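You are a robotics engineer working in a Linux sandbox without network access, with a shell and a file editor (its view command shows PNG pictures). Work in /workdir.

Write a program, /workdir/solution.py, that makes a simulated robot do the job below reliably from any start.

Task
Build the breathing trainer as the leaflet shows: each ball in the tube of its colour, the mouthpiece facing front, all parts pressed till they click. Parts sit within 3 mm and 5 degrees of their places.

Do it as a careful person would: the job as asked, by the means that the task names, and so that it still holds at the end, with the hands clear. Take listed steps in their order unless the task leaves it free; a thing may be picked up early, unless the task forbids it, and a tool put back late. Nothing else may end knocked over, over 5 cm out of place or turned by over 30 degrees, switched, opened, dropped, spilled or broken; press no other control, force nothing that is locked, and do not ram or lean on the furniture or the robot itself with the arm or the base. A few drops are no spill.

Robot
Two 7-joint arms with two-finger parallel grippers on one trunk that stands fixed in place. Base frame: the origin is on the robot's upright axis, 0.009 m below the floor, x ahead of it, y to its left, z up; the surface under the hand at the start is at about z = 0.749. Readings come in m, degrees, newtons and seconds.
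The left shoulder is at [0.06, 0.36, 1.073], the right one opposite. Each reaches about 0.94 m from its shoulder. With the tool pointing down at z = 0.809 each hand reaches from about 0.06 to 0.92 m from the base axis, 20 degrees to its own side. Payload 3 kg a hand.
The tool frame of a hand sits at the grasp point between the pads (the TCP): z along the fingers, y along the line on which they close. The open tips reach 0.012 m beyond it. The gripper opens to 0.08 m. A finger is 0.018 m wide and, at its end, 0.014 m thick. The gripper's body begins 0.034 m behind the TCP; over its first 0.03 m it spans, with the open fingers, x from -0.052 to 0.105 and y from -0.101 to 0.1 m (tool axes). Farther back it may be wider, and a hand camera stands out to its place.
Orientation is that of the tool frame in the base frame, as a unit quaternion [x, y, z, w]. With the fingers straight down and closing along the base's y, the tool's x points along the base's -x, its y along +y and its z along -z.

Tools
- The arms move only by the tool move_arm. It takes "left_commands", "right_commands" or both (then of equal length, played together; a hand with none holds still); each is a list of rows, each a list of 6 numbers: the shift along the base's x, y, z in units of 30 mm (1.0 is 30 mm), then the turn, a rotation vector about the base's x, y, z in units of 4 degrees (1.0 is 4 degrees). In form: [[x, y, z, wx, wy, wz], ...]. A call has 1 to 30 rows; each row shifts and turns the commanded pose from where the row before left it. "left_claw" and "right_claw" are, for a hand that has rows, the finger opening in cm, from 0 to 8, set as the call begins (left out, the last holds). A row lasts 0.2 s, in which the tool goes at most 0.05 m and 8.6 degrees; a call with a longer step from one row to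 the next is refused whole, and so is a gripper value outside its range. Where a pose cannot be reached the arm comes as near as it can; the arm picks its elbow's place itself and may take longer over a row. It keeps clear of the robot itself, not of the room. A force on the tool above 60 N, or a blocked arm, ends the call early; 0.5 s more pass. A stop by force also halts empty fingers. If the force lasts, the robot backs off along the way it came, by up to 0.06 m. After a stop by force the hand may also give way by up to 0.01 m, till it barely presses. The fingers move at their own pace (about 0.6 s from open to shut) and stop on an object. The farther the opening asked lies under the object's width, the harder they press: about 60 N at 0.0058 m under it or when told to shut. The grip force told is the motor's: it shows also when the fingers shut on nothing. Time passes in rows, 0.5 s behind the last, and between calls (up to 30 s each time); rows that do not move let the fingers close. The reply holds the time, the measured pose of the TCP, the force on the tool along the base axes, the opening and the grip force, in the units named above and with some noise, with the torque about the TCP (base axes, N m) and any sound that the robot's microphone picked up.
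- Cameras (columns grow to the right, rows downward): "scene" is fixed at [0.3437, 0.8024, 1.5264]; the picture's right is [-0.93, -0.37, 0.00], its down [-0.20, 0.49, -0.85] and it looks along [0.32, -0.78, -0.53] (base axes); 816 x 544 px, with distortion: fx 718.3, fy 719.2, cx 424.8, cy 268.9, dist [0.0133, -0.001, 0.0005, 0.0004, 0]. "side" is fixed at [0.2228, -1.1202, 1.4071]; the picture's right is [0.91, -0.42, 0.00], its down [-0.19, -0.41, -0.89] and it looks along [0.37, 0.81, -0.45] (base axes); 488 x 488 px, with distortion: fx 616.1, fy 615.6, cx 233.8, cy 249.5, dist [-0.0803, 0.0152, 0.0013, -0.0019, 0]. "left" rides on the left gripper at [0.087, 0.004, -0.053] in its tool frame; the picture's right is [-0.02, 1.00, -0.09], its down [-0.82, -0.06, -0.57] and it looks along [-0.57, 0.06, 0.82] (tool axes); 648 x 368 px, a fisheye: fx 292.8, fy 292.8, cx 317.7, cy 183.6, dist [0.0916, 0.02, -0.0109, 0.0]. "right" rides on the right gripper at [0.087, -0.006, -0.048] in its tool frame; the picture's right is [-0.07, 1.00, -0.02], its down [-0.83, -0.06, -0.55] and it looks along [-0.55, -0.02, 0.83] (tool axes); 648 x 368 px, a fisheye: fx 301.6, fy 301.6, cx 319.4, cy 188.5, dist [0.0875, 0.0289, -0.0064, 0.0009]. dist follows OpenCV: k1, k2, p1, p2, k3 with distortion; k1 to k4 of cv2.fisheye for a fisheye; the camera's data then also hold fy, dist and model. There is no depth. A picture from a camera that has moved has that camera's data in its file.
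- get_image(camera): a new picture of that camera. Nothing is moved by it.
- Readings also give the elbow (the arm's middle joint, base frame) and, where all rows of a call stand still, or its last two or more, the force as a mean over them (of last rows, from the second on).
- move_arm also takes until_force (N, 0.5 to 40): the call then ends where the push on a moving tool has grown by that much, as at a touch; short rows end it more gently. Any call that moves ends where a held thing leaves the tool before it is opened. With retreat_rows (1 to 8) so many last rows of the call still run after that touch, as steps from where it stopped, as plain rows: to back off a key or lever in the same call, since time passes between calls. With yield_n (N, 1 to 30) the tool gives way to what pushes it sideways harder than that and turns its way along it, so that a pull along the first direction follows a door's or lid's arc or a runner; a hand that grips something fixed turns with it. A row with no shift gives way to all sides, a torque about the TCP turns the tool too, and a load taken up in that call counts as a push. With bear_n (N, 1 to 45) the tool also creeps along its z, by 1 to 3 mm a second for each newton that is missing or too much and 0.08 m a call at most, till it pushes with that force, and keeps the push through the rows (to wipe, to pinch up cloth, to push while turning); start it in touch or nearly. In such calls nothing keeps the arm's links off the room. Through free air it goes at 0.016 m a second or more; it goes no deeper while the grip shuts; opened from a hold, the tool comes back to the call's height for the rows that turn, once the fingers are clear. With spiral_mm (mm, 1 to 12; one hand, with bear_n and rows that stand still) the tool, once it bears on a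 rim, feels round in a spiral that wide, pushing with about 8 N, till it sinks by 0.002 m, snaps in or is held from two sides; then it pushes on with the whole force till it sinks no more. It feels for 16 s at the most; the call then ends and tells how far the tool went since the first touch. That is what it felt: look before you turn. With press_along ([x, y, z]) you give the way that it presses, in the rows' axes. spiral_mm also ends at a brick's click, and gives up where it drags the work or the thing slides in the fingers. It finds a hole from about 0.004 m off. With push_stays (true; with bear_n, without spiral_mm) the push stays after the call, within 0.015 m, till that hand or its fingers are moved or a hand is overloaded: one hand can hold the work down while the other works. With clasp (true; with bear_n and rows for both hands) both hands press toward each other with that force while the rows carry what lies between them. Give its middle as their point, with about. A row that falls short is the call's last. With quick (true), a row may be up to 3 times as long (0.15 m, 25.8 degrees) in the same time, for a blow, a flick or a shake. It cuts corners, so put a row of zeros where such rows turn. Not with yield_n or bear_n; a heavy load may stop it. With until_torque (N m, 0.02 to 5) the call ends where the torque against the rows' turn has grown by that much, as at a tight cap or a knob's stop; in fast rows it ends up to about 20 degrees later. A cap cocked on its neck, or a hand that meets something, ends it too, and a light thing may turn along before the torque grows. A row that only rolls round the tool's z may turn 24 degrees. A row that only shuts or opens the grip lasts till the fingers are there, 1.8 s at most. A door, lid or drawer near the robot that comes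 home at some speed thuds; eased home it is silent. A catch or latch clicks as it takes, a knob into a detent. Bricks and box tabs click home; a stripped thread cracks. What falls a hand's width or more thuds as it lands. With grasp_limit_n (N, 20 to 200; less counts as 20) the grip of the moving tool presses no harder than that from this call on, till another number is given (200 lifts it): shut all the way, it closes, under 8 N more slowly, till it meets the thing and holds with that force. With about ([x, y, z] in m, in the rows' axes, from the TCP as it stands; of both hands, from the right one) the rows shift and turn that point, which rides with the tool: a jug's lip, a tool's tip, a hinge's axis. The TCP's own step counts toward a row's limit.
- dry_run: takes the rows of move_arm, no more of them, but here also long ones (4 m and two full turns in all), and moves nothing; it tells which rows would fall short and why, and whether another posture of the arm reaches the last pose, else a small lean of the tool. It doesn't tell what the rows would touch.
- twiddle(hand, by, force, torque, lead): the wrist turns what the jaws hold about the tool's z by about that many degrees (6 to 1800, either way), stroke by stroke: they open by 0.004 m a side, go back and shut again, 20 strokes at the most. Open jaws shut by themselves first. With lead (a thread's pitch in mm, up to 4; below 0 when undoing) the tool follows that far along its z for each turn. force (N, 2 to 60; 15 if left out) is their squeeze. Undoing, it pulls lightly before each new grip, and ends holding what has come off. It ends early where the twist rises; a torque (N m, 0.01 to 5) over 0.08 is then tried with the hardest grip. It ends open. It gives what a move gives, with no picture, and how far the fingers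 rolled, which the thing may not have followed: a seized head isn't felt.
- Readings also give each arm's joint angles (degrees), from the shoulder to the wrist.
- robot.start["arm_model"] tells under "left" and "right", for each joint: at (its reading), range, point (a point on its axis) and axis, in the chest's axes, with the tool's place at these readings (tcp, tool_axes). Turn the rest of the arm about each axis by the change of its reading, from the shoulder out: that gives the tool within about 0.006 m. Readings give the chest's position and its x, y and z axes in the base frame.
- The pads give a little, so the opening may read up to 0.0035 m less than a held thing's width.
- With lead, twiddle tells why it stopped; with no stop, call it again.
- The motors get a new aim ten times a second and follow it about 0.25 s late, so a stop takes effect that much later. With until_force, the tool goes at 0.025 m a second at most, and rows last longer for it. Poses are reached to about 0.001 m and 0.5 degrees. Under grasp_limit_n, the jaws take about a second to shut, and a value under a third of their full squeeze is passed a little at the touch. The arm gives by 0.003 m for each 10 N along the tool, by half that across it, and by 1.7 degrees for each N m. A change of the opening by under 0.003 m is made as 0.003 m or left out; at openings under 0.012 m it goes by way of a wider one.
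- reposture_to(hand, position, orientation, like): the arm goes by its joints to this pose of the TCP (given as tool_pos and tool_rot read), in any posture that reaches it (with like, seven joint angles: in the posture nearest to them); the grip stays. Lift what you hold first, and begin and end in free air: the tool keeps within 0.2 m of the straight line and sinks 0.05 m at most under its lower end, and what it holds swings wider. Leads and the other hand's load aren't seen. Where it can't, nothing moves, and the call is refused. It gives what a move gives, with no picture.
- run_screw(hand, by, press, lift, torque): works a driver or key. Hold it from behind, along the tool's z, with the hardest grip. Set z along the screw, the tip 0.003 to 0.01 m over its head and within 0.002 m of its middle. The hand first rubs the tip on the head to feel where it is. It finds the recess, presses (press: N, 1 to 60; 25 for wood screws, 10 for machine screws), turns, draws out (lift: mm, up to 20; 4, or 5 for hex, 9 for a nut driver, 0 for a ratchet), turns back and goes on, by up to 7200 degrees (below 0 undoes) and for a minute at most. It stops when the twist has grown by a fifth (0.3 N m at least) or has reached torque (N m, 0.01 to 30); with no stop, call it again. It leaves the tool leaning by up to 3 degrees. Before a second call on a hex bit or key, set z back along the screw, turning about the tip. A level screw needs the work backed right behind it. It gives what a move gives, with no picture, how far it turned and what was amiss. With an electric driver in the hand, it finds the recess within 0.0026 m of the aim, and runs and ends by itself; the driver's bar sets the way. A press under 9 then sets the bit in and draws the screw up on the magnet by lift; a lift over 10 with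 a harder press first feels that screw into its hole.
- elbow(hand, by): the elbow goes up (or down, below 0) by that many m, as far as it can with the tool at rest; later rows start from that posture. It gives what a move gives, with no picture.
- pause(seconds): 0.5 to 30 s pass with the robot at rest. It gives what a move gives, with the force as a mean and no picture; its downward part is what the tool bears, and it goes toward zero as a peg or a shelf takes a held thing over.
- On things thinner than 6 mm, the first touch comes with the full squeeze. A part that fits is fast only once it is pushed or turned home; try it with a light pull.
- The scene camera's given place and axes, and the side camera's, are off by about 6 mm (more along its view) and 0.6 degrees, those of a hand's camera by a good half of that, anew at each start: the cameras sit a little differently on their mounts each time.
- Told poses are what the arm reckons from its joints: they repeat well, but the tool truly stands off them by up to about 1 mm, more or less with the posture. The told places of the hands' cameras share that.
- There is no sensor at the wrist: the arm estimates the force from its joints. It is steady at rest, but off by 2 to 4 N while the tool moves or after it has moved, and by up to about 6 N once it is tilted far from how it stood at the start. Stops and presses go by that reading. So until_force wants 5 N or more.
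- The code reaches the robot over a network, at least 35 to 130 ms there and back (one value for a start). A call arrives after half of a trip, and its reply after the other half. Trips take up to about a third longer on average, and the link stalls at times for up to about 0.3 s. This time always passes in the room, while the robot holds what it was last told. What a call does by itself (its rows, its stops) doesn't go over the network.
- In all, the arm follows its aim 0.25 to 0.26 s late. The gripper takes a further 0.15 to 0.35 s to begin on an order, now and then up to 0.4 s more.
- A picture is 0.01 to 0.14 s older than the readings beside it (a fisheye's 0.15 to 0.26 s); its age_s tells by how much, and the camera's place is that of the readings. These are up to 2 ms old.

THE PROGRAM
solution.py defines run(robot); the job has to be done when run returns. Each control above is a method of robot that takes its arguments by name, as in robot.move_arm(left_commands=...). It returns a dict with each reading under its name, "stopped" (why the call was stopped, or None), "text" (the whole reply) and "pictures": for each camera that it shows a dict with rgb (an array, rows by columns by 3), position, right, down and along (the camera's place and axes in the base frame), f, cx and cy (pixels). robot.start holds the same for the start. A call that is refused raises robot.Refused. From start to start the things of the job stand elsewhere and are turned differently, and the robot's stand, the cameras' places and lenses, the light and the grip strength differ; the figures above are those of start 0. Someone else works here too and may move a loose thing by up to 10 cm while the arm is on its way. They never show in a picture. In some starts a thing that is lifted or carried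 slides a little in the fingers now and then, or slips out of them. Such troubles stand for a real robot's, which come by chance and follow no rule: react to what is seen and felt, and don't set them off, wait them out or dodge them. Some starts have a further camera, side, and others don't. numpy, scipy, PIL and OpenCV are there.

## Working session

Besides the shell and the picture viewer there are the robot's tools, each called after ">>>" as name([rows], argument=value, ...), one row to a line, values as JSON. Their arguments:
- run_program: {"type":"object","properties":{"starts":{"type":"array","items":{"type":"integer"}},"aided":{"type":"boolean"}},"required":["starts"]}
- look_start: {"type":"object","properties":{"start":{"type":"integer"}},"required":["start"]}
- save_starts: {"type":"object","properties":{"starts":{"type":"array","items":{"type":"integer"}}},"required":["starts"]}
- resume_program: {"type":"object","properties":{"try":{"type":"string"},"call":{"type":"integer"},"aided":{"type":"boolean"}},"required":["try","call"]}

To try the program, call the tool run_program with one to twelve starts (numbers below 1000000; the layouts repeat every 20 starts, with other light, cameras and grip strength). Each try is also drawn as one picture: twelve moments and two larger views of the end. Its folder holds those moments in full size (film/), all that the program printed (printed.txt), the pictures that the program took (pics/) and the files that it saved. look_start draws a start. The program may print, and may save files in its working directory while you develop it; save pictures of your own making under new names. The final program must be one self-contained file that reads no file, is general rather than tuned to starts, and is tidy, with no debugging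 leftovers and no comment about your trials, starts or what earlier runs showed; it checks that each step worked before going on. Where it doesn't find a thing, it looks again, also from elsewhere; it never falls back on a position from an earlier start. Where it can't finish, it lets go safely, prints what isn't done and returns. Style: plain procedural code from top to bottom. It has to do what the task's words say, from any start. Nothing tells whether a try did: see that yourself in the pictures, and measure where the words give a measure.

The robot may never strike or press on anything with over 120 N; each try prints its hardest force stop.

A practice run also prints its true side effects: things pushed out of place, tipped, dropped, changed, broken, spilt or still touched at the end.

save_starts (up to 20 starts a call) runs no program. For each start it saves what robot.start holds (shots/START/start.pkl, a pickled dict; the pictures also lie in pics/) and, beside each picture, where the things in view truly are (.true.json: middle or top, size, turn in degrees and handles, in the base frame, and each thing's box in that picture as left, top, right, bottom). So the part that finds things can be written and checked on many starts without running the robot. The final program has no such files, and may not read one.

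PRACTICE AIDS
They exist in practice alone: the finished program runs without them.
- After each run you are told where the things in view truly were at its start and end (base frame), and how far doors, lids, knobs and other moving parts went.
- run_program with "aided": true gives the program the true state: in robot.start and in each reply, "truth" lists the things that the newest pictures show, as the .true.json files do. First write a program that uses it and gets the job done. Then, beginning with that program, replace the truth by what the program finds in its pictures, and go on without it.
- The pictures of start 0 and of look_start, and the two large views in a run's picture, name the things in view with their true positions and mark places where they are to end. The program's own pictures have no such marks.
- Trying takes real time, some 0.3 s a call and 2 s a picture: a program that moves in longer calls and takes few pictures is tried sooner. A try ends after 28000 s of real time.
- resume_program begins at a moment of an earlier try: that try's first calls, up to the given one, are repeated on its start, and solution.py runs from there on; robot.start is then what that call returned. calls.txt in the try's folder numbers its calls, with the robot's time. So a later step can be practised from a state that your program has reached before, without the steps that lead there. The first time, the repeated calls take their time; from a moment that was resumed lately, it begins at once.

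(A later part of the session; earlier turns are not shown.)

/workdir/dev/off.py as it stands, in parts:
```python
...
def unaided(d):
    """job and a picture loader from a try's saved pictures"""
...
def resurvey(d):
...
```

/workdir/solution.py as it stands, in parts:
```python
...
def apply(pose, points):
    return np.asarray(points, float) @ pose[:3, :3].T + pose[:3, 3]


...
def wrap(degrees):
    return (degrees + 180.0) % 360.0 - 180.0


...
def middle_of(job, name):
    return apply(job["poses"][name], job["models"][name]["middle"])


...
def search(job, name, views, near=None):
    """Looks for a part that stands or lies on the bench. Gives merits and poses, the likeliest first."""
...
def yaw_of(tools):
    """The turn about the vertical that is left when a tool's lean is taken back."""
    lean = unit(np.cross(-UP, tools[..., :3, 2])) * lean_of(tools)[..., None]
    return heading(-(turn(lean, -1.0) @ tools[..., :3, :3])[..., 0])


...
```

```bash
cd /workdir && grep -n "^def " solution.py
```

```text
28:def unit(v):
33:def turn(axis, degrees):
37:def frame(rotation=np.eye(3), position=(0.0, 0.0, 0.0)):
44:def shifted(pose, by):
50:def apply(pose, points):
54:def unapply(pose, points):
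58:def angle_between(a, b):
62:def heading(v):
66:def wrap(degrees):
70:def swing(a, b):
78:def twist_between(a, b):
83:def ramp(x, low, high):
87:def best_first(scored):
91:def cheapest(*plans):
121:def circle(radius, z, x=0.0, y=0.0, count=32):
126:def lathe(profile, x=0.0, y=0.0):
130:def sphere(radius, z):
135:def slab(length, width, height, radius=8.0):
142:def spout_oval(half_width, half_height, along):
146:def strokes(a, b, face1, face2, outward, kind, paint):
157:def solid(points, paint, sharpest=180):
174:def printed(points, paint, normal=UP, hole=False):
181:def hoop(z, outward, paint, facing):
188:def patch(piece, count=60):
194:def flat_patch(points, paint):
198:def shape(kind, pieces, patches, beacon, rests, round_about_z=False):
211:def base_shape(order):
225:def top_shape(order):
236:def tube_shape(colour):
245:def ball_shape(colour):
250:def filter_shape():
261:def mouthpiece_shape():
273:def scaled(model, scale):
286:def kit_shapes(order):
295:def set_scale(job, scale):
300:def set_fitted(job, names, unproven=()):
316:def resting(job, name, rotation, place):
324:def middle_of(job, name):
328:def gap_to(job, name, points):
334:def seat_of(job, name):
343:def set_pose(job, name, pose):
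357:def make_view(job, camera, picture):
366:def camera_pose(job, view):
370:def to_pixels(view, local):
388:def project(job, view, points):
392:def in_picture(view, pixels, border=2):
397:def colours_at(job, view, pixels):
403:def paint_match(colours, paint):
411:def grid_at(height):
415:def cell_of(points):
420:def balance_colours(job, views):
441:def behind(planes, eye, points, margin):
448:def behind_hands(job, view, points):
460:def behind_parts(job, view, points, but):
474:def outline(job, view, name, pose):
491:def find_edges(job, view, name, pose, reach):
528:def edges_in(job, views, name, pose, reach):
532:def strokes_shown(job, name, pose, views):
536:def agreement(job, name, pose, views):
547:def small_motion(x):
551:def motion_columns(edges, about):
557:def solve_edges(found, columns, spread, so_far, reach):
571:def fit(job, name, guess, views, about, spread, reaches=(7, 4, 2)):
584:def fit_on_bench(job, name, guess, views, reaches=(7, 4, 2)):
594:def calibrate(job, views, reaches, rise):
617:def paint_score(job, name, poses, views, count=None):
634:def plan_view(job, view, height):
644:def paint_plan(job, view, paint, height):
658:def paint_spots(job, views, paint, height, radius):
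667:def beacon_spots(job, name, views, height, near):
678:def base_spots(job, views, places):
690:def best_views(job, views, point, count):
705:def guesses_at(job, name, rest, spot, views):
725:def rated(job, name, guess, views, tumbled=False):
744:def search(job, name, views, near=None):
761:def supported(job, name, pose):
768:def search_tumbled(job, name, views, near):
784:def read_arm(start, hand):
795:def forward(arm, joints):
810:def lean_of(tools):
814:def yaw_of(tools):
820:def tool_rotation(yaw, pitch=0.0):
825:def shoulder_to_wrist(arm, tools):
829:def reach_to(job, points):
834:def inverse(job, hand, tools):
868:def call(job, control, **arguments):
878:def tool_pose(job, hand):
883:def joint_angles(job, hand):
887:def opening(job, hand):
891:def force_on(job, hand):
896:def rows_along(start, path, pace):
906:def move(job, hand, path, pace=0.03, **options):
915:def move_through(job, hand, path, **options):
921:def in_reach(job, hand, path):
929:def set_fingers(job, hand, width, **options):
934:def take_picture(job, camera):
945:def hand_boxes(job, hand, width):
964:def stereo_points(job, views):
992:def thinned(points, spacing):
996:def obstacles(job, *but):
1003:def lowest_point(boxes, tools):
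1009:def clearance(boxes, tools, points, enough=0.03):
1023:def forearm_line(job, hand, joints):
1030:def arm_clearance(job, hand, joints, points):
1039:def hand_points(job, hand, width):
1046:def arm_points(job, hand, tool=None):
1054:def height_map(job, floor, radius):
1061:def free_heights(job, hand, tools, floor):
1077:def cheapest_cells(costs, first, last):
1092:def overhead(job, hand, tool, height):
1102:def way_to(job, hand, goal):
1133:def steer(job, hand, goal, **options):
1143:def reposture(job, hand, tool, joints):
1148:def follow(job, hand, way, goal):
1155:def travel(job, hand, goal):
1165:def park(job, hand):
1182:def viewpoints(job, hand, point, distance):
1208:def look(job, point, count, distance=0.2, hands=HANDS, side=(0.0, 0.0, 0.0)):
1236:def peek(job, hand, point, across=(0.0, 0.0, 0.0)):
1254:def sweep(job, offsets):
1267:def second_opinion(job, name, merit, pose, views):
1279:def inspect(job, name, lead):
1297:def wider_looks(job, last):
1308:def leads_to(job, name, last):
1323:def locate(job, name):
1341:def crowded(points, count, radius):
1345:def clutter_near(job, name, margin):
1351:def clear_clutter(job, name):
1356:def map_clutter(job, clouds):
1371:def find_front_edge(job, views):
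1385:def within_bench(job, points):
1390:def edge_risk(job, points):
1395:def free_spots(job, points, radius, count, near):
1410:def feel_bench(job):
1424:def socket_colours(job, views):
1432:def calibrate_on_base(job, rise):
1451:def map_bench(job, groups):
1462:def survey(job):
1501:def grasps_of(job, name):
1518:def above_floor(job, name, pose, tools, widths):
1527:def pose_costs(job, hand, tools, widths, ways_in, points):
1555:def finger_ends(tools, widths):
1561:def pick_costs(job, hand, name, grasps):
1581:def place_costs(job, hand, name, goal, grasps, able):
1590:def meeting(job, giver, give, take, places):
1616:def hand_gaps(job, giver, give, given, takes, taken):
1622:def plan_handover(job, giver, give, width, grasps, costs, tries, least_gap):
1639:def least_by_family(grasps, costs):
1645:def plan_route(job, name, goals, may_hand_over, firmly=False):
1673:def placing(job, hand, goals):
1693:def plan_twist(job, motion):
1709:def fingertip_pose(job, spots, width, points, pitches, yaws=ANY_TURN, ways=()):
1727:def still_holds(job, hand):
1731:def grip(job, hand, name, width):
1741:def take_hold(job, hand, name):
1751:def back_off(job, hand, distance=0.05):
1756:def let_go(job, hand, play=0.007):
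1763:def slid_pose(job, hand, views):
1781:def measure_hold(job, hand, views):
1805:def check_hold(job, hand, doubt):
1816:def pick(job, name, route, views):
1842:def hand_over(job, giver, grasps, costs):
1871:def get_hold(job, name, route, views):
1879:def spare_places(job, name, lay, keep_free):
1893:def feel_down(job, hand, goal):
1899:def put_down(job, hand, goals):
1913:def touch(job, hand, tool, width, beyond):
1921:def nudge(job, hand, step, twist=(0.0, 0.0, 0.0), count=1):
1927:def press(job, hand, limit, lowest):
1945:def grip_in_place(job, name):
1954:def twist_mouthpiece(job, angle):
1976:def room_to_slide(job, name, way, points):
1982:def plan_drag(job, name):
1998:def drag(job, name):
2010:def edge_gap(job, base):
2015:def site_cost(job, base):
2023:def trainer_slides(job):
2033:def slide_trainer(job, slides):
2053:def relocate(job, name, goals, views, may_hand_over=False):
2061:def stand_up(job, name, views):
2067:def move_aside(job, name, keep_free):
2073:def work_area(job, base):
2079:def note_loss(job, name):
2089:def free_hands(job):
2118:def work_places(job):
2140:def bring_base(job):
2157:def make_room(job, name):
2175:def keep_off_edge(job):
2182:def release_pose(job, name):
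2188:def check_base(job, hand, views):
2200:def line_up(job, hand, name, doubt):
2223:def insert(job, hand, name):
2241:def press_home(job, name, pose):
2257:def ball_shows(job, name, views):
2265:def seen_in_seat(job, name):
2279:def view_trainer(job, name):
2293:def face_front(job, pose):
2308:def fetch(job, name):
2323:def fit_part(job, name):
2346:def persist(job, step, *arguments):
2361:def leave(job):
2371:def start_job(robot):
2385:def run(robot):
```

```bash
cd /workdir && sed -n 350,440p solution.py && sed -n 612,782p solution.py
```

```text
# ---------------------------------------------------------------- pictures

BENCH_COLOUR = np.array([0.68, 0.63, 0.56])
CELL = 0.004
GRID = np.stack(np.meshgrid(np.arange(0.36, 1.06, CELL), np.arange(-0.76, 0.68, CELL), indexing="ij"), -1)


def make_view(job, camera, picture):
    """A picture with its camera's told pose, and where the hands were."""
    u, _, vt = np.linalg.svd(np.array([picture["right"], picture["down"], picture["along"]]).T)
    grain = cv2.Sobel(cv2.GaussianBlur(picture["rgb"].astype(np.float32), (0, 0), 0.6), -1, 1, 0) / 8
    return dict(picture, camera=camera, told=frame(u @ vt, picture["position"]),
                noise=max(0.5, np.percentile(np.linalg.norm(grain, axis=2), 40)),
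                hands={hand: (tool_pose(job, hand), opening(job, hand)) for hand in HANDS})


def camera_pose(job, view):
    return view["told"] @ job["mounts"].get(view["camera"], np.eye(4))


def to_pixels(view, local):
    x, y, z = np.moveaxis(local, -1, 0)
    k = [float(value) for value in view["dist"]]
    if view["model"] == "fisheye":
        radius = np.sqrt(x * x + y * y) + 1e-9
        angle = np.arctan2(radius, z)
        square = np.minimum(angle * angle, 1.7)
        stretch = angle * (1 + square * (k[0] + square * (k[1] + square * (k[2] + square * k[3])))) / radius
        u, v = x * stretch, y * stretch
    else:
        x, y = x / np.maximum(z, 0.01), y / np.maximum(z, 0.01)
        square = np.minimum(x * x + y * y, 1.0)
        stretch = 1 + square * (k[0] + square * (k[1] + square * k[4]))
        u = x * stretch + 2 * k[2] * x * y + k[3] * (square + 2 * x * x)
        v = y * stretch + 2 * k[3] * x * y + k[2] * (square + 2 * y * y)
    return np.stack([view["f"] * u + view["cx"], view["fy"] * v + view["cy"]], -1)


def project(job, view, points):
    return to_pixels(view, unapply(camera_pose(job, view), points))


def in_picture(view, pixels, border=2):
    height, width = view["rgb"].shape[:2]
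    return ((pixels > border) & (pixels < np.array([width, height]) - 1 - border)).all(-1)


def colours_at(job, view, pixels):
    """Balanced colours at a two-dimensional array of pixels."""
    found = cv2.remap(view["rgb"], pixels.astype(np.float32), None, cv2.INTER_CUBIC)
    return found * job["gains"][view["camera"]]


def paint_match(colours, paint):
    """From 0 to 1, how well a two-dimensional array of colours fits a paint (or one paint a row)."""
    hue, saturation, value = np.moveaxis(cv2.cvtColor(colours.astype(np.float32), cv2.COLOR_RGB2HSV), -1, 0)
    middle, tolerance, rise0, rise1, fall0, fall1 = np.moveaxis(PAINT_TABLE[paint], -1, 0)[..., None]
    return (ramp(np.abs(wrap(hue - middle)), 1.7 * tolerance, tolerance) * ramp(value, 0.04, 0.1)
            * ramp(saturation, rise0, rise1) * ramp(saturation, fall1, fall0))


def grid_at(height):
    return np.dstack([GRID, np.full(GRID.shape[:2], height)])


def cell_of(points):
    index = np.round((points[..., :2] - GRID[0, 0]) / CELL).astype(int)
    return tuple(np.moveaxis(np.clip(index, 0, np.array(GRID.shape[:2]) - 1), -1, 0))


def balance_colours(job, views):
    """Sets each camera's gains so that the bench has the same colour in all of them. Glare tells nothing of a tint."""
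    points = grid_at(job["bench"])[(np.abs(GRID - [0.72, -0.05]) < [0.14, 0.35]).all(-1)]
    for camera in {view["camera"] for view in views}:
        seen = []
        for view in views:
            if view["camera"] == camera:
                pixels = project(job, view, points)
                column, row = pixels[in_picture(view, pixels)].astype(int).T
                soft = cv2.blur(view["rgb"] + 1.0, (3, 3))
                spread = cv2.morphologyEx(soft, cv2.MORPH_GRADIENT, np.ones((7, 7))).max(2)
                seen.append(np.dstack([soft, spread])[row, column])
        seen, spread = np.split(np.vstack(seen), [3], 1)
        level = np.median(seen.mean(1))
        plain = seen[(seen.mean(1) > 0.75 * level) & (spread[:, 0] <= max(0.1 * level, np.percentile(spread, 30)))]
        usable = plain[plain.max(1) <= max(251, np.percentile(plain.max(1), 1))]
        tint = usable / usable.mean(1, keepdims=True)
        usual = np.median(tint[np.ptp(tint, axis=1) < 0.45], 0)
        job["gains"][camera] = (BENCH_COLOUR / (level * usual)).astype(np.float32)


    job["bench"] = job["poses"]["base"][2, 3]


# ---------------------------------------------------------------- searching for parts

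def paint_score(job, name, poses, views, count=None):
    """For each pose, how well the pictures show the part's paints, or the first few, where it would have them."""
    scores = []
    for points, normals, paint in job["models"][name]["patches"][:count]:
        placed = points @ poses[:, :3, :3].transpose(0, 2, 1) + poses[:, None, :3, 3]
        facing = normals @ poses[:, :3, :3].transpose(0, 2, 1)
        good, seen = np.full(len(poses), 0.3), 1.0
        for view in views:
            pixels = project(job, view, placed)
            toward = np.sum(facing * unit(camera_pose(job, view)[:3, 3] - placed), -1)
            shown = in_picture(view, pixels) & (toward > 0.15)
            good = good + np.sum(shown * paint_match(colours_at(job, view, pixels), PAINT[paint]), 1)
            seen = seen + shown.sum(1)
        scores.append(good / seen)
    return np.mean(scores, 0)


def plan_view(job, view, height):
    """A picture laid on a level plane, and which cells of it the camera saw."""
    points = grid_at(height)
    pixels = project(job, view, points)
    coarse = points[::3, ::3]
    hidden = behind_hands(job, view, coarse.reshape(-1, 3)).reshape(coarse.shape[:2])
    hidden = np.kron(hidden, np.ones((3, 3), bool))[:GRID.shape[0], :GRID.shape[1]]
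    return colours_at(job, view, pixels), in_picture(view, pixels) & ~hidden


def paint_plan(job, view, paint, height):
    """How much of a paint a picture shows in each cell of a level plane, and which cells it shows.

    White must be bright, and orange beside white. What an earlier picture from the same place shows is left out."""
    colours, shown = plan_view(job, view, height)
    match = paint_match(colours, PAINT[paint])
    if paint in ("white", "orange"):
        white = paint_match(colours, PAINT["white"]) * colours.min(2) ** 2
        match = white if paint == "white" else match * ndimage.maximum_filter(white, 5)
    if "earlier" in view:
        match = np.maximum(match - paint_plan(job, view["earlier"], paint, height)[0], 0)
    return np.array([match * shown, shown])


def paint_spots(job, views, paint, height, radius):
    """The places at a height where most pictures show a blot of a paint, each with its strength."""
    total, seen = sum((paint_plan(job, view, paint, height) for view in views), np.zeros((2,) + GRID.shape[:2]))
    share = total / (seen + 0.5)
    blot = cv2.GaussianBlur(share, (0, 0), 0.7 * radius / CELL) - cv2.GaussianBlur(share, (0, 0), 1.4 * radius / CELL)
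    peaks = (blot == ndimage.maximum_filter(blot, int(2 * radius / CELL) + 1)) & (blot > max(0.003, 0.05 * blot.max()))
    return best_first(zip(blot[peaks], grid_at(height)[peaks]))[:40]


def beacon_spots(job, name, views, height, near):
    """Blots that may be a part's: near a place if one is given, in reach, and not on another part."""
    (paints, _, radius), found = job["models"][name]["beacon"], []
    others = [other for other in job["poses"] if name not in (other, "base")]
    for paint in paints:
        found += [(strength, spot) for strength, spot in paint_spots(job, views, paint, height, radius)
                  if (near is None or np.linalg.norm((spot - near)[:2]) < 0.2) and reach_to(job, spot) < 0.95
                  and all(gap_to(job, other, spot) > 0 for other in others)][:10 if paint == "white" else 5]
    return found


def base_spots(job, views, places):
    """Spots round some places where the base's paints fit best; what stands on the base shifts its blot."""
    steps, found = np.arange(-0.105, 0.106, 0.015), []
    shifts = np.array(list(product(steps, steps, [0.0])))
    for place in places:
        close, floor = best_views(job, views, place, 3), np.append(place[:2], job["bench"])
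        scores = np.max([paint_score(job, "base", shifted([frame(turn(UP, yaw), floor)] * len(shifts), shifts), close)
                         for yaw in range(0, 360, 15)], 0)
        found += zip(scores, place + shifts)
    return best_first(found)[:3]


def best_views(job, views, point, count):
    """Near pictures of a point from unlike directions."""
    points = point[None]
    views = [view for view in views
             if in_picture(view, project(job, view, point), 15) and not behind_hands(job, view, points)[0]]
    sights = [camera_pose(job, view)[:3, 3] - point for view in views]
    costs, chosen = np.array([np.linalg.norm(sight) / view["f"] for sight, view in zip(sights, views)]), []
    for _ in range(min(count, len(views))):
        k = costs.argmin()
        chosen.append(views[k])
        costs *= 1 + 0.6 * ramp(angle_between(np.array(sights), sights[k]), 35, 5)
        costs[k] = np.inf
    return chosen


def guesses_at(job, name, rest, spot, views):
    """The likeliest few poses of a part that rests in one way with its beacon near a spot."""
    model = job["models"][name]
    _, beacon, radius = model["beacon"]
    views = best_views(job, views, spot, 4)
    if not views:
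        return []
    yaws = [0] if model["round"] and abs(rest[2]) > 0.97 else range(0, 360, 10)
    steps = np.linspace(-1, 1, 3 if radius < 0.022 and len(yaws) > 1 else 5) * min(0.3 * radius, 0.009)
    jitter = np.array([(x, y, 0) for x in steps for y in steps])
    poses = []
    for yaw in yaws:
        rotation = turn(UP, yaw) @ swing(rest, UP)
        poses.append(shifted([frame(rotation, spot - rotation @ beacon)] * len(jitter), jitter))
    scores = paint_score(job, name, np.vstack(poses), views).reshape(len(yaws), -1)
    best = scores.max(1)
    peaks = np.nonzero(best == ndimage.maximum_filter1d(best, 5, mode="wrap"))[0]
    return [(best[k], poses[k][scores[k].argmax()], views) for k in peaks[np.argsort(-best[peaks])[:3]]]


def rated(job, name, guess, views, tumbled=False):
    """A guess fitted to the pictures, and its merit: how well outline and paints agree with them."""
    model = job["models"][name]
    reaches = (14, 9, 6, 4, 2) if tumbled or model["type"] in ("base", "top") else (7, 4, 2)
    if tumbled:
        spread = (0.02, 0.02, 0.02, 20.0, 20.0, 0.01 if model["round"] else 20.0)
        pose, agreed = fit(job, name, guess, views, guess @ frame(position=model["middle"]), spread, reaches)
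    else:
        pose, agreed = fit_on_bench(job, name, guess, views, reaches)
    beside = [shifted(pose, 0.02 * way) for way in (0, EX, -EX, EY, -EY)]
    painted = paint_score(job, name, np.array(beside), views)
    if model["type"] == "ball":
        agreed *= ramp(painted[1:].mean(), 0.7, 0.25)  # not part of a larger thing of its colour
    if model["type"] == "filter":
        ring = min(painted[0], paint_score(job, name, pose[None], views, 1)[0])
        agreed *= np.interp(ring, (0.02, 0.06, 0.4, 0.65), (0.75, 1.0, 1.0, 1.25))  # the ring shows even in glare
    return agreed * (0.5 + 0.5 * ramp(painted[0], 0.15, 0.45)) - 0.04 * tumbled, pose


def search(job, name, views, near=None):
    """Looks for a part that stands or lies on the bench. Gives merits and poses, the likeliest first."""
    model, guesses, spots = job["models"][name], {}, {}
    for rest in model["rests"]:
        height = apply(resting(job, name, swing(rest, UP), (0, 0)), model["beacon"][1])[2] + 0.005 * ("ball" in name)
        level = round((height - job["bench"]) / 0.02)
        if level not in spots:
            spots[level] = beacon_spots(job, name, views, height, near)
        if name == "base":
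            spots[level] += base_spots(job, views, [spot for _, spot in spots[level][:2]] + [near] * (near is not None))
        for rank, (_, spot) in enumerate(spots[level]):
            found = guesses_at(job, name, rest, np.append(spot[:2], height), views)
            guesses.setdefault((rest[2] > 0.97, rank == 0), []).extend(found)
    return best_first(rated(job, name, pose, close)
                      for alike in guesses.values() for _, pose, close in best_first(alike)[:9])


def supported(job, name, pose):
    """Whether a part in a pose is above the bench and touches it or something on it."""
    skin = apply(pose, job["models"][name]["skin"])
    height = skin[:, 2].min() - job["bench"]
    return height > -0.008 and min(height, cKDTree(obstacles(job, name)).query(skin)[0].min()) < 0.012


def search_tumbled(job, name, views, near):
    """Looks near a place for a part that leans on something or lies on top of it."""
    model = job["models"][name]
    spots = best_first(spot for lift in (0.012, 0.022, 0.034, 0.048, 0.065, 0.085, 0.1, 0.115, 0.135)
                       for spot in beacon_spots(job, name, views, job["bench"] + lift, near))[:5]
    turns = ([0], range(12, 180, 12)) if model["round"] else (range(0, 360, 45), range(15, 180, 25))
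    leans = [] if "ball" in name else [turn(UP, yaw) @ turn(EY, tilt) @ UP for yaw, tilt in product(*turns)]
    found = []
    for rests, count in ((model["rests"][:1], 5), (model["rests"][1:], 8), (leans, 22)):
        guesses = [guess for _, spot in spots for rest in rests for guess in guesses_at(job, name, rest, spot, views)]
        found += [rated(job, name, pose, close, True) for _, pose, close in best_first(guesses)[:count]]
    return best_first((merit, pose) for merit, pose in found if supported(job, name, pose))


# ---------------------------------------------------------------- arm kinematics
```

```bash
cd /workdir && sed -n 1176,1340p solution.py && sed -n 1420,1498p solution.py && cat dev/off.py
```

```text
# ---------------------------------------------------------------- looking

STATIONS = (((0.54, 0.44, 1.03), -10), ((0.55, 0.16, 1.03), -10), ((0.69, 0.09, 1.02), 2), ((0.70, 0.34, 1.02), 0))
SURE = {"base": 0.5, "top": 0.55, "tube": 0.51, "ball": 0.6, "filter": 0.5, "mouthpiece": 0.55}  # merits


def viewpoints(job, hand, point, distance):
    """Free tool poses from which a hand's camera sees a point: poses, directions to the camera and costs."""
    lens, tools, costs = job["lenses"][hand], [], []
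    for yaw in range(0, 360, 20):
        for pitch in range(-30, 46, 15):
            rotation = tool_rotation(yaw, pitch)
            for aside, stretch in ((0, 1), (0, 1.35), (-0.4, 1), (0.4, 1), (0, 1.8)):
                target = apply(lens, unit([aside, -0.05, 1]) * distance * stretch)
                tools.append(frame(rotation, point - rotation @ target))
                costs.append(abs(aside) + 1.5 * (stretch - 1) + abs(pitch) / 150)
    tools, boxes = np.array(tools), hand_boxes(job, hand, 0.08)
    joints, strain = inverse(job, hand, tools)
    costs = np.where(lowest_point(boxes, tools) > job["bench"] + 0.05, strain + costs, np.inf)
    tools, joints, costs = (values[np.isfinite(costs)] for values in (tools, joints, costs))
    sights, free = unit((tools @ lens)[:, :3, 3] - point), np.ones(len(tools), bool)
    for weight, points in [(0.7, obstacles(job))] + [(3.0, arm_points(job, holder)) for holder in job["held"]]:
        points = thinned(points, 0.01)
        gaps = np.minimum(clearance(boxes, tools, points, 0.045), arm_clearance(job, hand, joints, points))
        free &= gaps > 0.025
        costs += weight * ramp(gaps, 0.045, 0.0)
        around = points[np.abs(np.linalg.norm(points - point, axis=1) - 0.14) < 0.08] - point
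        costs += weight * (unit(around) @ sights.T > np.cos(np.radians(10))).any(0)
    costs += np.abs(angle_between(sights, UP) - 35) / 40
    return tools[free], sights[free], costs[free]


def look(job, point, count, distance=0.2, hands=HANDS, side=(0.0, 0.0, 0.0)):
    """Pictures of a point from unlike directions, best from one side, by the hand that gets the best ones."""
    tours = []
    for hand in hands:
        tools, sights, costs = viewpoints(job, hand, point, distance)
        costs, chosen = costs - sights @ side, []
        total = 2 * np.linalg.norm(tool_pose(job, hand)[:3, 3] - point)
        for _ in range(count if len(tools) else 0):
            chosen.append(costs.argmin())
            total += costs.min()
            costs = costs + 1.5 * ramp(angle_between(sights, sights[chosen[-1]]), 55, 0)
        if chosen:
            rolls = inverse(job, hand, tools[chosen])[0][:, 6]
            order = np.argsort(rolls * np.sign(rolls.mean() - joint_angles(job, hand)[6]))
            tours.append((total, hand, tools[chosen][order]))
    if not tours:
        return []
    _, hand, tools = cheapest(*tours)
    park(job, OTHER[hand])
    views = []
    for tool in tools:
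        travel(job, hand, tool)
        if opening(job, hand) < 0.07:
            set_fingers(job, hand, 0.08)
        views.append(take_picture(job, hand))
    return views


def peek(job, hand, point, across=(0.0, 0.0, 0.0)):
    """Up to two pictures of a point, best across a direction, past the other arm, which stays where it is."""
    tools, sights, costs = viewpoints(job, hand, point, 0.22)
    costs, views = costs - sights @ (SIDE[hand] * EY - UP) + 3 * (sights @ across) ** 2, []
    set_fingers(job, hand, 0.08)
    for _ in range(min(10, len(tools))):
        k = costs.argmin()
        costs += 1.5 * ramp(angle_between(sights, sights[k]), 55, 0)
        way = [tool_pose(job, hand)] + way_to(job, hand, tools[k])
        if in_reach(job, hand, way + [tools[k]]):
            follow(job, hand, way, tools[k])
            views.append(take_picture(job, hand))
            move(job, hand, way[::-1], 0.04)
        if len(views) == 2:
            break
    return views


def sweep(job, offsets):
    """Pictures of the whole bench from above: at each station, one for each offset."""
    groups = []
    for hand in HANDS:
        park(job, OTHER[hand])
        for station, pitch in STATIONS:
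            groups.append([])
            for offset in offsets:
                travel(job, hand, frame(tool_rotation(0, pitch), np.add(station, offset) * [1, SIDE[hand], 1]))
                groups[-1].append(take_picture(job, hand))
    return groups


def second_opinion(job, name, merit, pose, views):
    """Lets the other hand's camera judge a doubtful find. Gives merit, pose and pictures."""
    model = job["models"][name]
    if 0.3 < merit < SURE[model["type"]]:
        place = apply(pose, model["middle"])
        others = look(job, place, 2, 0.22, [OTHER[views[0]["camera"]]])
        for second, seen in best_first([rated(job, name, pose, others)] + search(job, name, others, place)):
            if second > SURE[model["type"]] and np.linalg.norm(apply(seen, model["middle"]) - place) < 0.02:
                return second, seen, others
    return merit, pose, views


def inspect(job, name, lead):
    """Looks closely where a part may be, and follows it if it shows nearby. Gives merit, pose and pictures."""
    model = job["models"][name]
    for _ in range(3):
        set_pose(job, name, lead)
        aim = middle_of(job, name) - 0.03 * UP * (name == "base")
        views = look(job, aim, 2, 0.23 if name == "base" else 0.18)
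        found = best_first([rated(job, name, lead, views)] + search(job, name, views, aim))
        if found[0][0] < SURE[model["type"]]:
            views += look(job, aim, 2, 0.27, side=2 * UP)
            found = best_first([rated(job, name, found[0][1], views)] + search(job, name, views, aim)
                               + (search_tumbled(job, name, views, aim) if name != "base" else []))
        merit, lead = found[0]
        if merit < 0.25 or np.linalg.norm(apply(lead, model["middle"]) - middle_of(job, name)) < 0.03:
            return second_opinion(job, name, merit, lead, views)
    return 0.0, lead, views


def wider_looks(job, last):
    """Sets of pictures for a missing part: round where it was, against the first survey, and from other places.

    Each comes after the least merit that is worth a close look."""
    if last is not None:
        yield 0.3, look(job, np.append(last[:2, 3], job["bench"]), 4, 0.3)
        yield 0.3, [dict(group[0], earlier=view) for group, view in zip(sweep(job, [(0, 0, 0)]), job["first views"])]
    for least in (0.3, 0.2):
        yield least, sum(sweep(job, [job["dice"].uniform((-0.06, -0.06, 0), (0.02, 0.06, 0.02))]), [])


def leads_to(job, name, last):
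    """Poses at which a part may be: where it was last, then what ever wider looks suggest."""
    if last is not None:
        yield last
    for least, views in wider_looks(job, last):
        job["poses"] = {other: pose for other, pose in job["poses"].items() if other != name or name == "base"}
        tried = []
        for merit, pose in search(job, name, views):
            place = apply(pose, job["models"][name]["middle"])
            if (merit > least and len(tried) < 2 and within_bench(job, place) > -0.02
                    and all(np.linalg.norm(place - other) > 0.05 for other in tried)):
                tried.append(place)
                yield pose


def locate(job, name):
    """Finds a part that stands or lies loose. Gives the pictures that show it."""
    sure, last = SURE[job["models"][name]["type"]], job["poses"].get(name)
    best = (sure - 0.08, last, [])
    for lead in leads_to(job, name, last):
        best = best_first([best, inspect(job, name, lead)])[0]
        if best[0] > sure - 0.04:
            break
    if best[1] is not None:
        set_pose(job, name, best[1])
    if not best[2]:
        raise Setback("the %s is not to be seen" % name)
    clear_clutter(job, name)
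    return best[2]


# ---------------------------------------------------------------- surveying the bench

                return True
    return False


def socket_colours(job, views):
    """The order of the colours of the base's rings."""
    rings = np.array([circle(18.3, DECK, x, ROW_Y) for x in (-PITCH, 0, PITCH)]) * job["scale"] / 1000
    seen = np.hstack([colours_at(job, view, project(job, view, apply(job["poses"]["base"], rings))) for view in views])
    match = {colour: paint_match(seen, PAINT[colour]).mean(1) for colour in COLOURS}
    return max(permutations(COLOURS), key=lambda order: sum(match[colour][k] for k, colour in enumerate(order)))


def calibrate_on_base(job, rise):
    """Calibrates with pictures of the base from all round, near and far; anew if it seems to have moved between them."""
    mounts, scale, bench = dict(job["mounts"]), job["scale"], job["bench"]
    for least in (0.3, 0.3, 0.0):
        aim = apply(job["poses"]["base"], 0.03 * UP)
        views = sum((look(job, aim, count, distance, [hand])
                     for hand in HANDS for count, distance in ((2, 0.34), (3, 0.2))), [])
        for _, pose in search(job, "base", views[-5:])[:1]:
            set_pose(job, "base", shifted(pose, (bench - pose[2, 3]) * UP))
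            calibrate(job, views, (12, 10, 7, 4, 3, 2, 2), rise)
        agreed = [agreement(job, "base", job["poses"]["base"], [view]) for view in views]
        if min(agreed) >= least and np.median(agreed) > 0.45:
            return views
        job.update(mounts=dict(mounts), bench=bench)
        set_scale(job, scale)
        set_pose(job, "base", inspect(job, "base", job["poses"]["base"])[1])
    raise Setback("the cameras could not be calibrated")


def map_bench(job, groups):
    """Notes the bench's edge, the parts and the clutter that groups of pictures show."""
    views = [group[0] for group in groups]
    job["edge"], job["poses"] = find_front_edge(job, views), {}
    for name in job["models"]:
        for merit, pose in search(job, name, views)[:1]:
            if merit > 0.3 or name == "base":
                set_pose(job, name, pose)
    map_clutter(job, [apply(camera_pose(job, group[0]), stereo_points(job, group)) for group in groups])


def survey(job):
    """Maps the bench, finds the parts, and measures the kit, the bench's height and the cameras' seats."""
    groups = sweep(job, [(0, 0, 0), (-0.04, 0, 0), (0, 0.04, 0)])
    views = job["first views"] = [group[0] for group in groups]
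    balance_colours(job, views)
    found = search(job, "base", views)
    if not found:
        raise Setback("the base is not to be seen")
    job["poses"] = {"base": found[0][1]}
    calibrate(job, views, (8, 8, 6, 4, 3), 0.02)
    map_bench(job, groups)
    close = calibrate_on_base(job, 1e-6 if feel_bench(job) else 0.02)
    job["order"] = socket_colours(job, close)
    job["shapes"] = kit_shapes(job["order"])
    set_scale(job, job["scale"])
    base = job["poses"]["base"]
    map_bench(job, groups)
    set_pose(job, "base", base)


# ---------------------------------------------------------------- choosing grasps

ANY_TURN = range(0, 360, 15)
# Where a part can be gripped: place and width (mm), the hand's turns about the part's z, and a cost.
HANDLES = {
    "base": [((0, POST_Y, 94), 12.0, (off, 180 + off), abs(off) / 40) for off in range(-75, 91, 15)]
    + [((0, PORT_Y, 40), 21.8, ANY_TURN, 4.0)],
    "top": [((x, 0, 12), 58.0, (0, 180), abs(x) / 25) for x in (0, -20, 20, -42, 42)],
    "tube": [((0, 0, z), 29.0, ANY_TURN, 0.0) for z in (92, 75, 52, 30)],
    "ball": [((0, 0, 4), 21.0, ANY_TURN, 0.0)],
    "filter": [((0, 0, 25), 48.0, ANY_TURN, 0.0), ((0, 0, 49), 22.0, ANY_TURN, 0.5), ((0, 0, 2), 28.6, ANY_TURN, 1.0)],
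    "mouthpiece": [(apply(SPOUT, (0, 0, 18)), 27.0, (90, 270), 0.0)]
    + [((0, 0, 8), 28.6, ANY_TURN, 0.3), ((0, 0, 2), 28.6, ANY_TURN, 1.6)]
    + [((0, y, z), 28.6, (90, 270), (z - 16) / 5 + abs(y) / 10) for y in (0, -3) for z in (16, 18, 20, 22, 24, 26)],
}
PLAY = 0.011  # how much wider than a part the fingers open
HOVER = 0.06
import pickle,time,sys,glob; sys.path.insert(0,"/workdir/dev")
for f in sorted(glob.glob('/workdir/src/p*.py')): exec(compile(open(f).read(),f,'exec'))
import cam
def offjob(start,pics):
    job=dict(reading=start,clicks=0,arms={h:read_arm(start,h) for h in HANDS},mounts={h:np.eye(4) for h in HANDS},gains={},poses={},bench=0.74,shapes=SH,lenses={})
    set_scale(job,1.0)
    for h in HANDS: job['lenses'][h]=np.linalg.inv(tool_pose(job,h))@make_view(job,h,pics[h])['told']
    return job
SH=kit_shapes(COLOURS)
TN={'base':'trainer base','top':'trainer top','filter':'breath filter','mouthpiece':'mouthpiece',**{c+' tube':c+' banded tube' for c in COLOURS},**{c+' ball':c+' ball' for c in COLOURS}}
def draw(job,view,name,pose,n=260,half=None,txt=''):
    C=camera_pose(job,view); c=dict(view,position=C[:3,3],right=C[:3,0],down=C[:3,1],along=C[:3,2]); m=job['models'][name]
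    im,pr=cam.zoom(c,apply(pose,m['middle']),half or m['radius']*1.15+.004,n,up=C[:3,1] if view['camera'] in HANDS else UP)
    for q in pr(outline(job,view,name,pose)[1]): cv2.circle(im,tuple(int(v*16) for v in q),10,(255,0,255),-1,cv2.LINE_AA,4)
    cv2.putText(im,txt,(2,12),0,.42,(255,255,0),1); return im
def loadlog(s):
    job,groups,cal,TR=pickle.load(open(sorted(glob.glob(f'/workdir/runs/01[012]_start{s}/log.pkl'))[-1],'rb'))
    job['shapes']=SH; job.setdefault('misses',[]); set_scale(job,job['scale']); return job,groups,cal,TR
def cloudpic(job,P,res=.0022):
    im=np.zeros((int(.75/res),int(1.45/res),3),np.uint8); P=P[np.argsort(P[:,2])]
    r=((1.15-P[:,0])/res).astype(int); c=((.68-P[:,1])/res).astype(int); ok=(r>=0)&(r<im.shape[0])&(c>=0)&(c<im.shape[1])
    col=cv2.applyColorMap((np.sqrt(np.clip((P[:,2]-job['bench'])/.3,0,1))*255).astype(np.uint8)[None],cv2.COLORMAP_TURBO)[0][:,::-1]
    im[r[ok],c[ok]]=col[ok]; d=cv2.dilate(im,np.ones((2,2))); return np.where(im.any(2,keepdims=True),im,d)
def loadcal(s):
    job,groups,cal,TR,Ps=pickle.load(open(f'/workdir/v/cal{s}.pkl','rb')); job['shapes']=SH; job.setdefault('misses',[]); set_scale(job,job['scale']); return job,groups,cal,TR,Ps
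LOGS=[0,1,2,3,5,7,9,11,13,14,16]
import json,os
from PIL import Image
def loadd(run,pat):
    f=sorted(glob.glob(f'/workdir/runs/{run:03d}_*/d{pat}*.pkl'))[0]
    job,TR,ex=pickle.load(open(f,'rb')); job['shapes']=SH; job.setdefault('misses',[]); set_scale(job,job['scale']); return job,TR,ex
def runviews(run,job):
    out=[]
    for f in sorted(glob.glob(f'/workdir/runs/{run:03d}_*/pics/*.json'),key=lambda f:int(os.path.basename(f).split('_')[0])):
        n,c=os.path.basename(f)[:-5].split('_')
        if int(n)==0 or c not in HANDS: continue
        p=json.load(open(f)); p['rgb']=np.array(Image.open(f[:-4]+'png').convert('RGB')); v=make_view(job,c,p)
        v['hands']={c:(v['told']@np.linalg.inv(job['lenses'][c]),.08)}; v['n']=int(n); out.append(v)
        if len(out)>=runviews.limit: break
    return out
runviews.limit=40
def save(name,ims,cols):
    ims=list(ims); ims+=[ims[0]*0]*(-len(ims)%cols)
    Image.fromarray(np.vstack([np.hstack(ims[i:i+cols]) for i in range(0,len(ims),cols)])).save('/workdir/v/'+name)
np.set_printoptions(precision=3,suppress=True,linewidth=160,legacy='1.25')
def loadr(run,s,pat):
    f=sorted(glob.glob(f'/workdir/runs/{run:03d}_start{s}/d{pat}*.pkl'))[0]
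    job,TR,ex=pickle.load(open(f,'rb')); job['shapes']=SH; job.setdefault('misses',[]); set_scale(job,job['scale']); return job,TR,ex
def unaided(d):
    """job and a picture loader from a try's saved pictures"""
    fs=sorted(glob.glob(f'/workdir/runs/{d}/pics/*.json'),key=lambda f:int(os.path.basename(f).split('_')[0]))
    fs=[f for f in fs if 'true' not in f]
    start=pickle.load(open(sorted(glob.glob('/workdir/shots/*/start.pkl'))[0],'rb'))
    class R: pass
    r=R(); r.start=start; job=start_job(r)
    def load(f):
        n,c=os.path.basename(f)[:-5].split('_')[:2]
        p=json.load(open(f)); p['rgb']=np.array(Image.open(f[:-4]+'png').convert('RGB')); v=make_view(job,c,p)
        v['hands']={c:(v['told']@np.linalg.inv(job['lenses'][c]),.08)} if c in HANDS else {}; v['n']=int(n); return v
    return job,[f for f in fs if not os.path.basename(f).startswith('000')],load
def resurvey(d):
    c=f'/workdir/v/sv_{d}.pkl'
    if os.path.exists(c):
        job,groups,close=pickle.load(open(c,'rb')); job['shapes']=SH; set_scale(job,job['scale']); return job,groups,close
    job,fs,load=unaided(d); V=[load(f) for f in fs[:34]]; views=V[:24:3]; groups=[V[k:k+3] for k in range(0,24,3)]
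    balance_colours(job,views); job['poses']={'base':search(job,'base',views)[0][1]}
    calibrate(job,views,(8,8,6,4,3),.02); close=V[24:34]
    job['poses']={'base':search(job,'base',close[-5:])[0][1]}; calibrate(job,close,(12,10,7,4,3,2,2),.02)
    base=job['poses']['base']; map_bench(job,groups); set_pose(job,'base',base)
    pickle.dump(({k:v for k,v in job.items() if k not in('robot','shapes','models')},groups,close),open(c,'wb')); return job,groups,close
DS=sorted(os.path.basename(f)[3:-4] for f in glob.glob('/workdir/v/sv_*.pkl') if '040_' not in f and '037_start40' not in f)
def truth(d):
    out={}
    for f in glob.glob(f"/workdir/shots/{d.split('start')[1]}/pics/*.true.json"):
        T=json.load(open(f)); T=T['things'] if isinstance(T,dict) else T
        for t in T:
            if 'centre' in t: out[(t['name'],tuple(np.round(t['centre'],2)))]=t
    return list(out.values())
def clouds_of(d,job,groups):
    c=f'/workdir/v/cl_{d}.pkl'
    if not os.path.exists(c): pickle.dump([apply(camera_pose(job,g[0]),stereo_points(job,g)) for g in groups],open(c,'wb'))
    return pickle.load(open(c,'rb'))
```

```bash
cd /workdir && sed -n 2300,2399p solution.py; cat runs/071_start123/printed.txt; ls runs/071_start123 runs/071_start123/pics | head -60
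```

```text
            return
        job["poses"]["mouthpiece"] = pose
        if not twist_mouthpiece(job, -np.clip(askew + np.sign(askew), -15, 15)):  # the pads give by about a degree
            make_room(job, "base")
        pose = seen_in_seat(job, "mouthpiece")
    raise Setback("the mouthpiece is not seen to face front")


def fetch(job, name):
    """Gets a part into a hand, by a grasp with which it can be seated. Gives that hand."""
    may_hand_over = job["models"][name]["type"] not in ("ball", "mouthpiece")
    for attempt in range(6):
        views = locate(job, name)
        route = plan_route(job, name, [(0.0, release_pose(job, name)[0])], may_hand_over, True)
        if route:
            return get_hold(job, name, route, views)
        if attempt == 3:
            make_room(job, "base")
        elif not (stand_up(job, name, views) or move_aside(job, name, work_area(job, job["poses"]["base"]))):
            make_room(job, name)
    raise Setback("no grasp brings the %s to its seat" % name)


def fit_part(job, name):
    """Fetches a part, seats it and checks that it is home."""
    before = [other for other in job["fitted"] if other != name]
    if name not in job["fitted"]:
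        insert(job, fetch(job, name), name)
    set_fitted(job, before, [name])
    pose = seen_in_seat(job, name)
    for _ in range(2):
        if pose is not None and not job["clicked"] and "ball" not in name:
            press_home(job, name, pose)
            pose = seen_in_seat(job, name)
    if not job["clicked"] and pose is None:
        set_fitted(job, before)
        raise Setback("the %s is not in its seat" % name)
    if not job["clicked"] and pose[2, 3] > job["poses"][name][2, 3] + 0.0025:
        raise Setback("the %s does not go home" % name)
    if name == "mouthpiece":
        face_front(job, pose)
    if not job["clicked"] and "ball" not in name:
        print("The %s sits in its place and was pressed hard, but no click was heard." % name)
    set_fitted(job, before + [name])


def persist(job, step, *arguments):
    """Tries a step till it works. Tells whether it did."""
    for attempt in range(9):
        try:
            if attempt or job["held"]:
                free_hands(job)
            if attempt and step is fit_part:
                locate(job, "base")
            step(job, *arguments)
            return True
        except Exception as trouble:
            print("Setback: %s." % trouble)
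    return False


def leave(job):
    """Takes the hands off the work; what can't be set down in a good place is lowered where it is."""
    if not persist(job, free_hands):
        for hand in list(job["held"]):
            tool = tool_pose(job, hand)
            feel_down(job, hand, shifted(tool, (job["bench"] - tool[2, 3]) * UP))
            set_fingers(job, hand, job["held"].pop(hand)["width"] + PLAY)
        persist(job, free_hands)


def start_job(robot):
    """All that the program knows; the bench's height and the kit's scale are first guesses."""
    job = {"robot": robot, "reading": robot.start, "clicked": False, "idle": np.zeros(3), "misses": [],
           "bench": 0.745, "order": COLOURS, "shapes": kit_shapes(COLOURS), "poses": {}, "held": {}, "fitted": [],
           "gains": {}, "lenses": {}, "clutter": np.zeros((1, 3)), "dice": np.random.default_rng(0),
           "arms": {hand: read_arm(robot.start, hand) for hand in HANDS},
           "mounts": {hand: np.eye(4) for hand in HANDS}}
    for hand in HANDS:
        camera = make_view(job, hand, robot.start["pictures"][hand])["told"]
        job["lenses"][hand] = np.linalg.inv(tool_pose(job, hand)) @ camera
    set_scale(job, 1.0)
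    return job


def run(robot):
    job = start_job(robot)
    ready = persist(job, survey)
    if ready:
        persist(job, bring_base)
    left, middle, right = job["order"]
    to_do = [colour + kind for kind in (" tube", " ball") for colour in (middle, left, right)]
    to_do += ["top", "filter", "mouthpiece"]
    while ready and to_do:
        persist(job, keep_off_edge)
        if not persist(job, fit_part, to_do[0]):
            break
        to_do.pop(0)
    leave(job)
    print("Not done: " + ", ".join(to_do) + "." if to_do else "The breathing trainer is built.")
Setback: the filter is not to be seen.
Setback: the filter is not to be seen.
Setback: the filter is not to be seen.
Setback: the filter is not to be seen.
Setback: the filter is not to be seen.
Setback: the filter is not to be seen.
Setback: the filter is not to be seen.
Setback: the filter is not to be seen.
Setback: the filter is not to be seen.
Not done: filter, mouthpiece.
runs/071_start123:
calls.txt
film
film.png
pics
printed.txt
solution.py

runs/071_start123/pics:
000_left.json
000_left.png
000_right.json
000_right.png
000_scene.json
000_scene.png
000_side.json
000_side.png
010_left.json
010_left.png
016_left.json
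016_left.png
021_left.json
021_left.png
027_left.json
027_left.png
033_left.json
033_left.png
039_left.json
039_left.png
045_left.json
045_left.png
050_left.json
050_left.png
056_left.json
056_left.png
062_left.json
062_left.png
068_left.json
068_left.png
074_left.json
074_left.png
084_right.json
084_right.png
089_right.json
089_right.png
095_right.json
095_right.png
1003_right.json
1003_right.png
1008_right.json
1008_right.png
1013_right.json
1013_right.png
1018_right.json
1018_right.png
101_right.json
101_right.png
1024_right.json
1024_right.png
1029_right.json
```

```bash
cd /workdir && grep -n '"misses"' solution.py; cat > dev/t_123.py <<'EOF'
exec(open('/workdir/dev/off.py').read())
job,groups,close=resurvey('071_start123')
print(job['gains'],job['bench'],job['scale'])
for n,p in job['poses'].items(): print(n,middle_of(job,n))
j2,fs,load=unaided('071_start123')
V=[load(f) for f in fs]
# sweeps: runs of 8 pictures at z>1.0
hi=[v for v in V if v['n']>400]
def st(v): return v['hands'][v['camera']][0][:3,3]
sw=[];k=0
while k<len(hi)-7:
    g=hi[k:k+8]
    if [v['camera'] for v in g]==['left']*4+['right']*4 and all(1.01<st(v)[2]<1.06 and abs(wrap(yaw_of(v['hands'][v['camera']][0])))<3 for v in g): sw.append(g);k+=8
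    else: k+=1
print(len(sw),[g[0]['n'] for g in sw])
pickle.dump(sw,open('/workdir/v/sw123.pkl','wb'))
T=np.array([.648,-.224])
job['poses']={'base':job['poses']['base']}
for g in [[x[0] for x in groups]]+sw[:8]:
    for tag,vs in (('both',g),('left',g[:4]),('right',g[4:])):
        r=search(job,'filter',vs)
        out=[];seen=[]
        for m,p in r:
            c=apply(p,job['models']['filter']['middle'])
            if all(np.linalg.norm(c-s)>.05 for s in seen):
                seen.append(c); out.append('%.2f%s(%.2f,%.2f)'%(m,'*' if np.linalg.norm(c[:2]-T)<.03 else '',c[0],c[1]))
        print(g[0]['n'],tag,' '.join(out[:6]))
EOF
time python3 dev/t_123.py
```

```text
1576:    for miss in job["misses"]:
1830:    leeway = min(0.004 + 0.0015 * len(job["misses"]), 0.011)
1831:    job["misses"].extend(finger_ends(tool_pose(job, hand), width))
1836:    job["misses"].clear()
2373:    job = {"robot": robot, "reading": robot.start, "clicked": False, "idle": np.zeros(3), "misses": [],
{'left': array([0.003, 0.003, 0.003], dtype=float32), 'right': array([0.002, 0.003, 0.003], dtype=float32)} 0.7404066329272362 1.0202410140435545
base [ 0.821 -0.06   0.799]
top [ 0.609 -0.095  0.749]
red tube [0.607 0.243 0.755]
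yellow tube [0.801 0.086 0.794]
green tube [0.624 0.094 0.755]
mouthpiece [ 0.827 -0.391  0.767]
red ball [ 0.729 -0.257  0.751]
yellow ball [ 0.805 -0.199  0.761]
green ball [ 0.831 -0.231  0.76 ]
0 []
10 both 0.24(0.94,0.51) 0.24(0.93,0.59) 0.20(0.93,0.04) 0.19(0.62,-0.49) 0.17(0.80,-0.50) 0.17(0.95,-0.23)
10 left 0.74*(0.65,-0.22) 0.25(0.93,0.59) 0.24(0.95,-0.22) 0.22(0.94,0.04) 0.22(0.93,0.51) 0.21(0.95,-0.08)
10 right 0.30(0.58,-0.43) 0.23(0.93,0.51) 0.23(0.93,0.67) 0.19(0.70,-0.60) 0.19(0.62,-0.49) 0.18(0.82,-0.28)
real	0m56.077s
user	0m56.701s
sys	0m1.860s
```

```bash
cd /workdir && sed -i 's/ and abs(wrap(yaw_of(v\[.hands.\]\[v\[.camera.\]\]\[0\])))<3//' dev/t_123.py && python3 - <<'EOF'
exec(open('/workdir/dev/off.py').read())
j2,fs,load=unaided('071_start123')
print(len(fs))
for f in fs:
    n=int(os.path.basename(f).split('_')[0])
    if 745<n<1000:
        v=load(f); print(n,v['camera'],v['told'][:3,3],v['hands'][v['camera']][0][:3,3])
EOF
```

```text
594
752 left [0.452 0.408 1.094] [0.532 0.406 1.032]
758 left [0.462 0.129 1.094] [0.542 0.126 1.032]
763 left [0.59  0.059 1.066] [0.682 0.056 1.023]
768 left [0.602 0.309 1.07 ] [0.692 0.306 1.023]
776 right [ 0.455 -0.41   1.094] [ 0.53  -0.393  1.029]
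781 right [ 0.467 -0.13   1.094] [ 0.542 -0.113  1.029]
786 right [ 0.594 -0.061  1.067] [ 0.681 -0.043  1.02 ]
791 right [ 0.606 -0.31   1.07 ] [ 0.691 -0.292  1.019]
799 left [0.402 0.474 1.112] [0.483 0.471 1.05 ]
805 left [0.412 0.194 1.111] [0.492 0.191 1.049]
810 left [0.541 0.124 1.084] [0.632 0.121 1.04 ]
815 left [0.553 0.374 1.087] [0.642 0.371 1.04 ]
823 right [ 0.407 -0.474  1.112] [ 0.482 -0.457  1.047]
828 right [ 0.416 -0.195  1.113] [ 0.491 -0.178  1.048]
833 right [ 0.544 -0.124  1.085] [ 0.631 -0.108  1.038]
838 right [ 0.556 -0.375  1.088] [ 0.641 -0.358  1.037]
846 left [0.739 0.567 0.92 ] [0.838 0.564 0.898]
852 left [0.889 0.659 0.921] [0.849 0.596 0.852]
857 left [0.832 0.676 0.998] [0.816 0.603 0.93 ]
862 left [0.981 0.501 1.019] [0.93  0.486 0.933]
868 left [0.951 0.599 0.92 ] [0.881 0.577 0.851]
873 left [0.74  0.501 1.03 ] [0.83  0.498 0.983]
878 left [0.863 0.351 0.971] [0.85  0.439 0.923]
884 left [0.871 0.638 0.998] [0.832 0.575 0.929]
890 left [0.744 0.717 0.86 ] [0.838 0.68  0.865]
895 left [0.771 0.482 0.966] [0.848 0.543 0.943]
900 left [0.763 0.57  0.931] [0.857 0.601 0.908]
905 left [0.868 0.721 1.004] [0.838 0.675 0.919]
916 left [0.61  0.032 0.958] [ 0.677 -0.028  0.911]
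921 left [ 0.594 -0.099  0.958] [ 0.679 -0.072  0.911]
927 left [0.772 0.482 0.966] [0.849 0.543 0.943]
932 left [0.744 0.717 0.861] [0.838 0.68  0.865]
937 left [0.763 0.571 0.93 ] [0.857 0.602 0.909]
942 left [0.868 0.722 1.004] [0.838 0.676 0.919]
947 left [0.876 0.743 1.014] [0.832 0.71  0.929]
953 left [0.718 0.706 0.933] [0.81  0.67  0.911]
958 left [0.833 0.434 0.933] [0.885 0.518 0.911]
963 left [0.81  0.491 0.969] [0.828 0.579 0.922]
970 left [0.462 0.436 1.093] [0.542 0.433 1.032]
975 left [0.471 0.157 1.094] [0.551 0.154 1.032]
980 left [0.6   0.086 1.066] [0.691 0.084 1.022]
985 left [0.611 0.336 1.069] [0.701 0.333 1.021]
993 right [ 0.464 -0.436  1.093] [ 0.539 -0.419  1.028]
998 right [ 0.475 -0.157  1.093] [ 0.55  -0.14   1.028]
```

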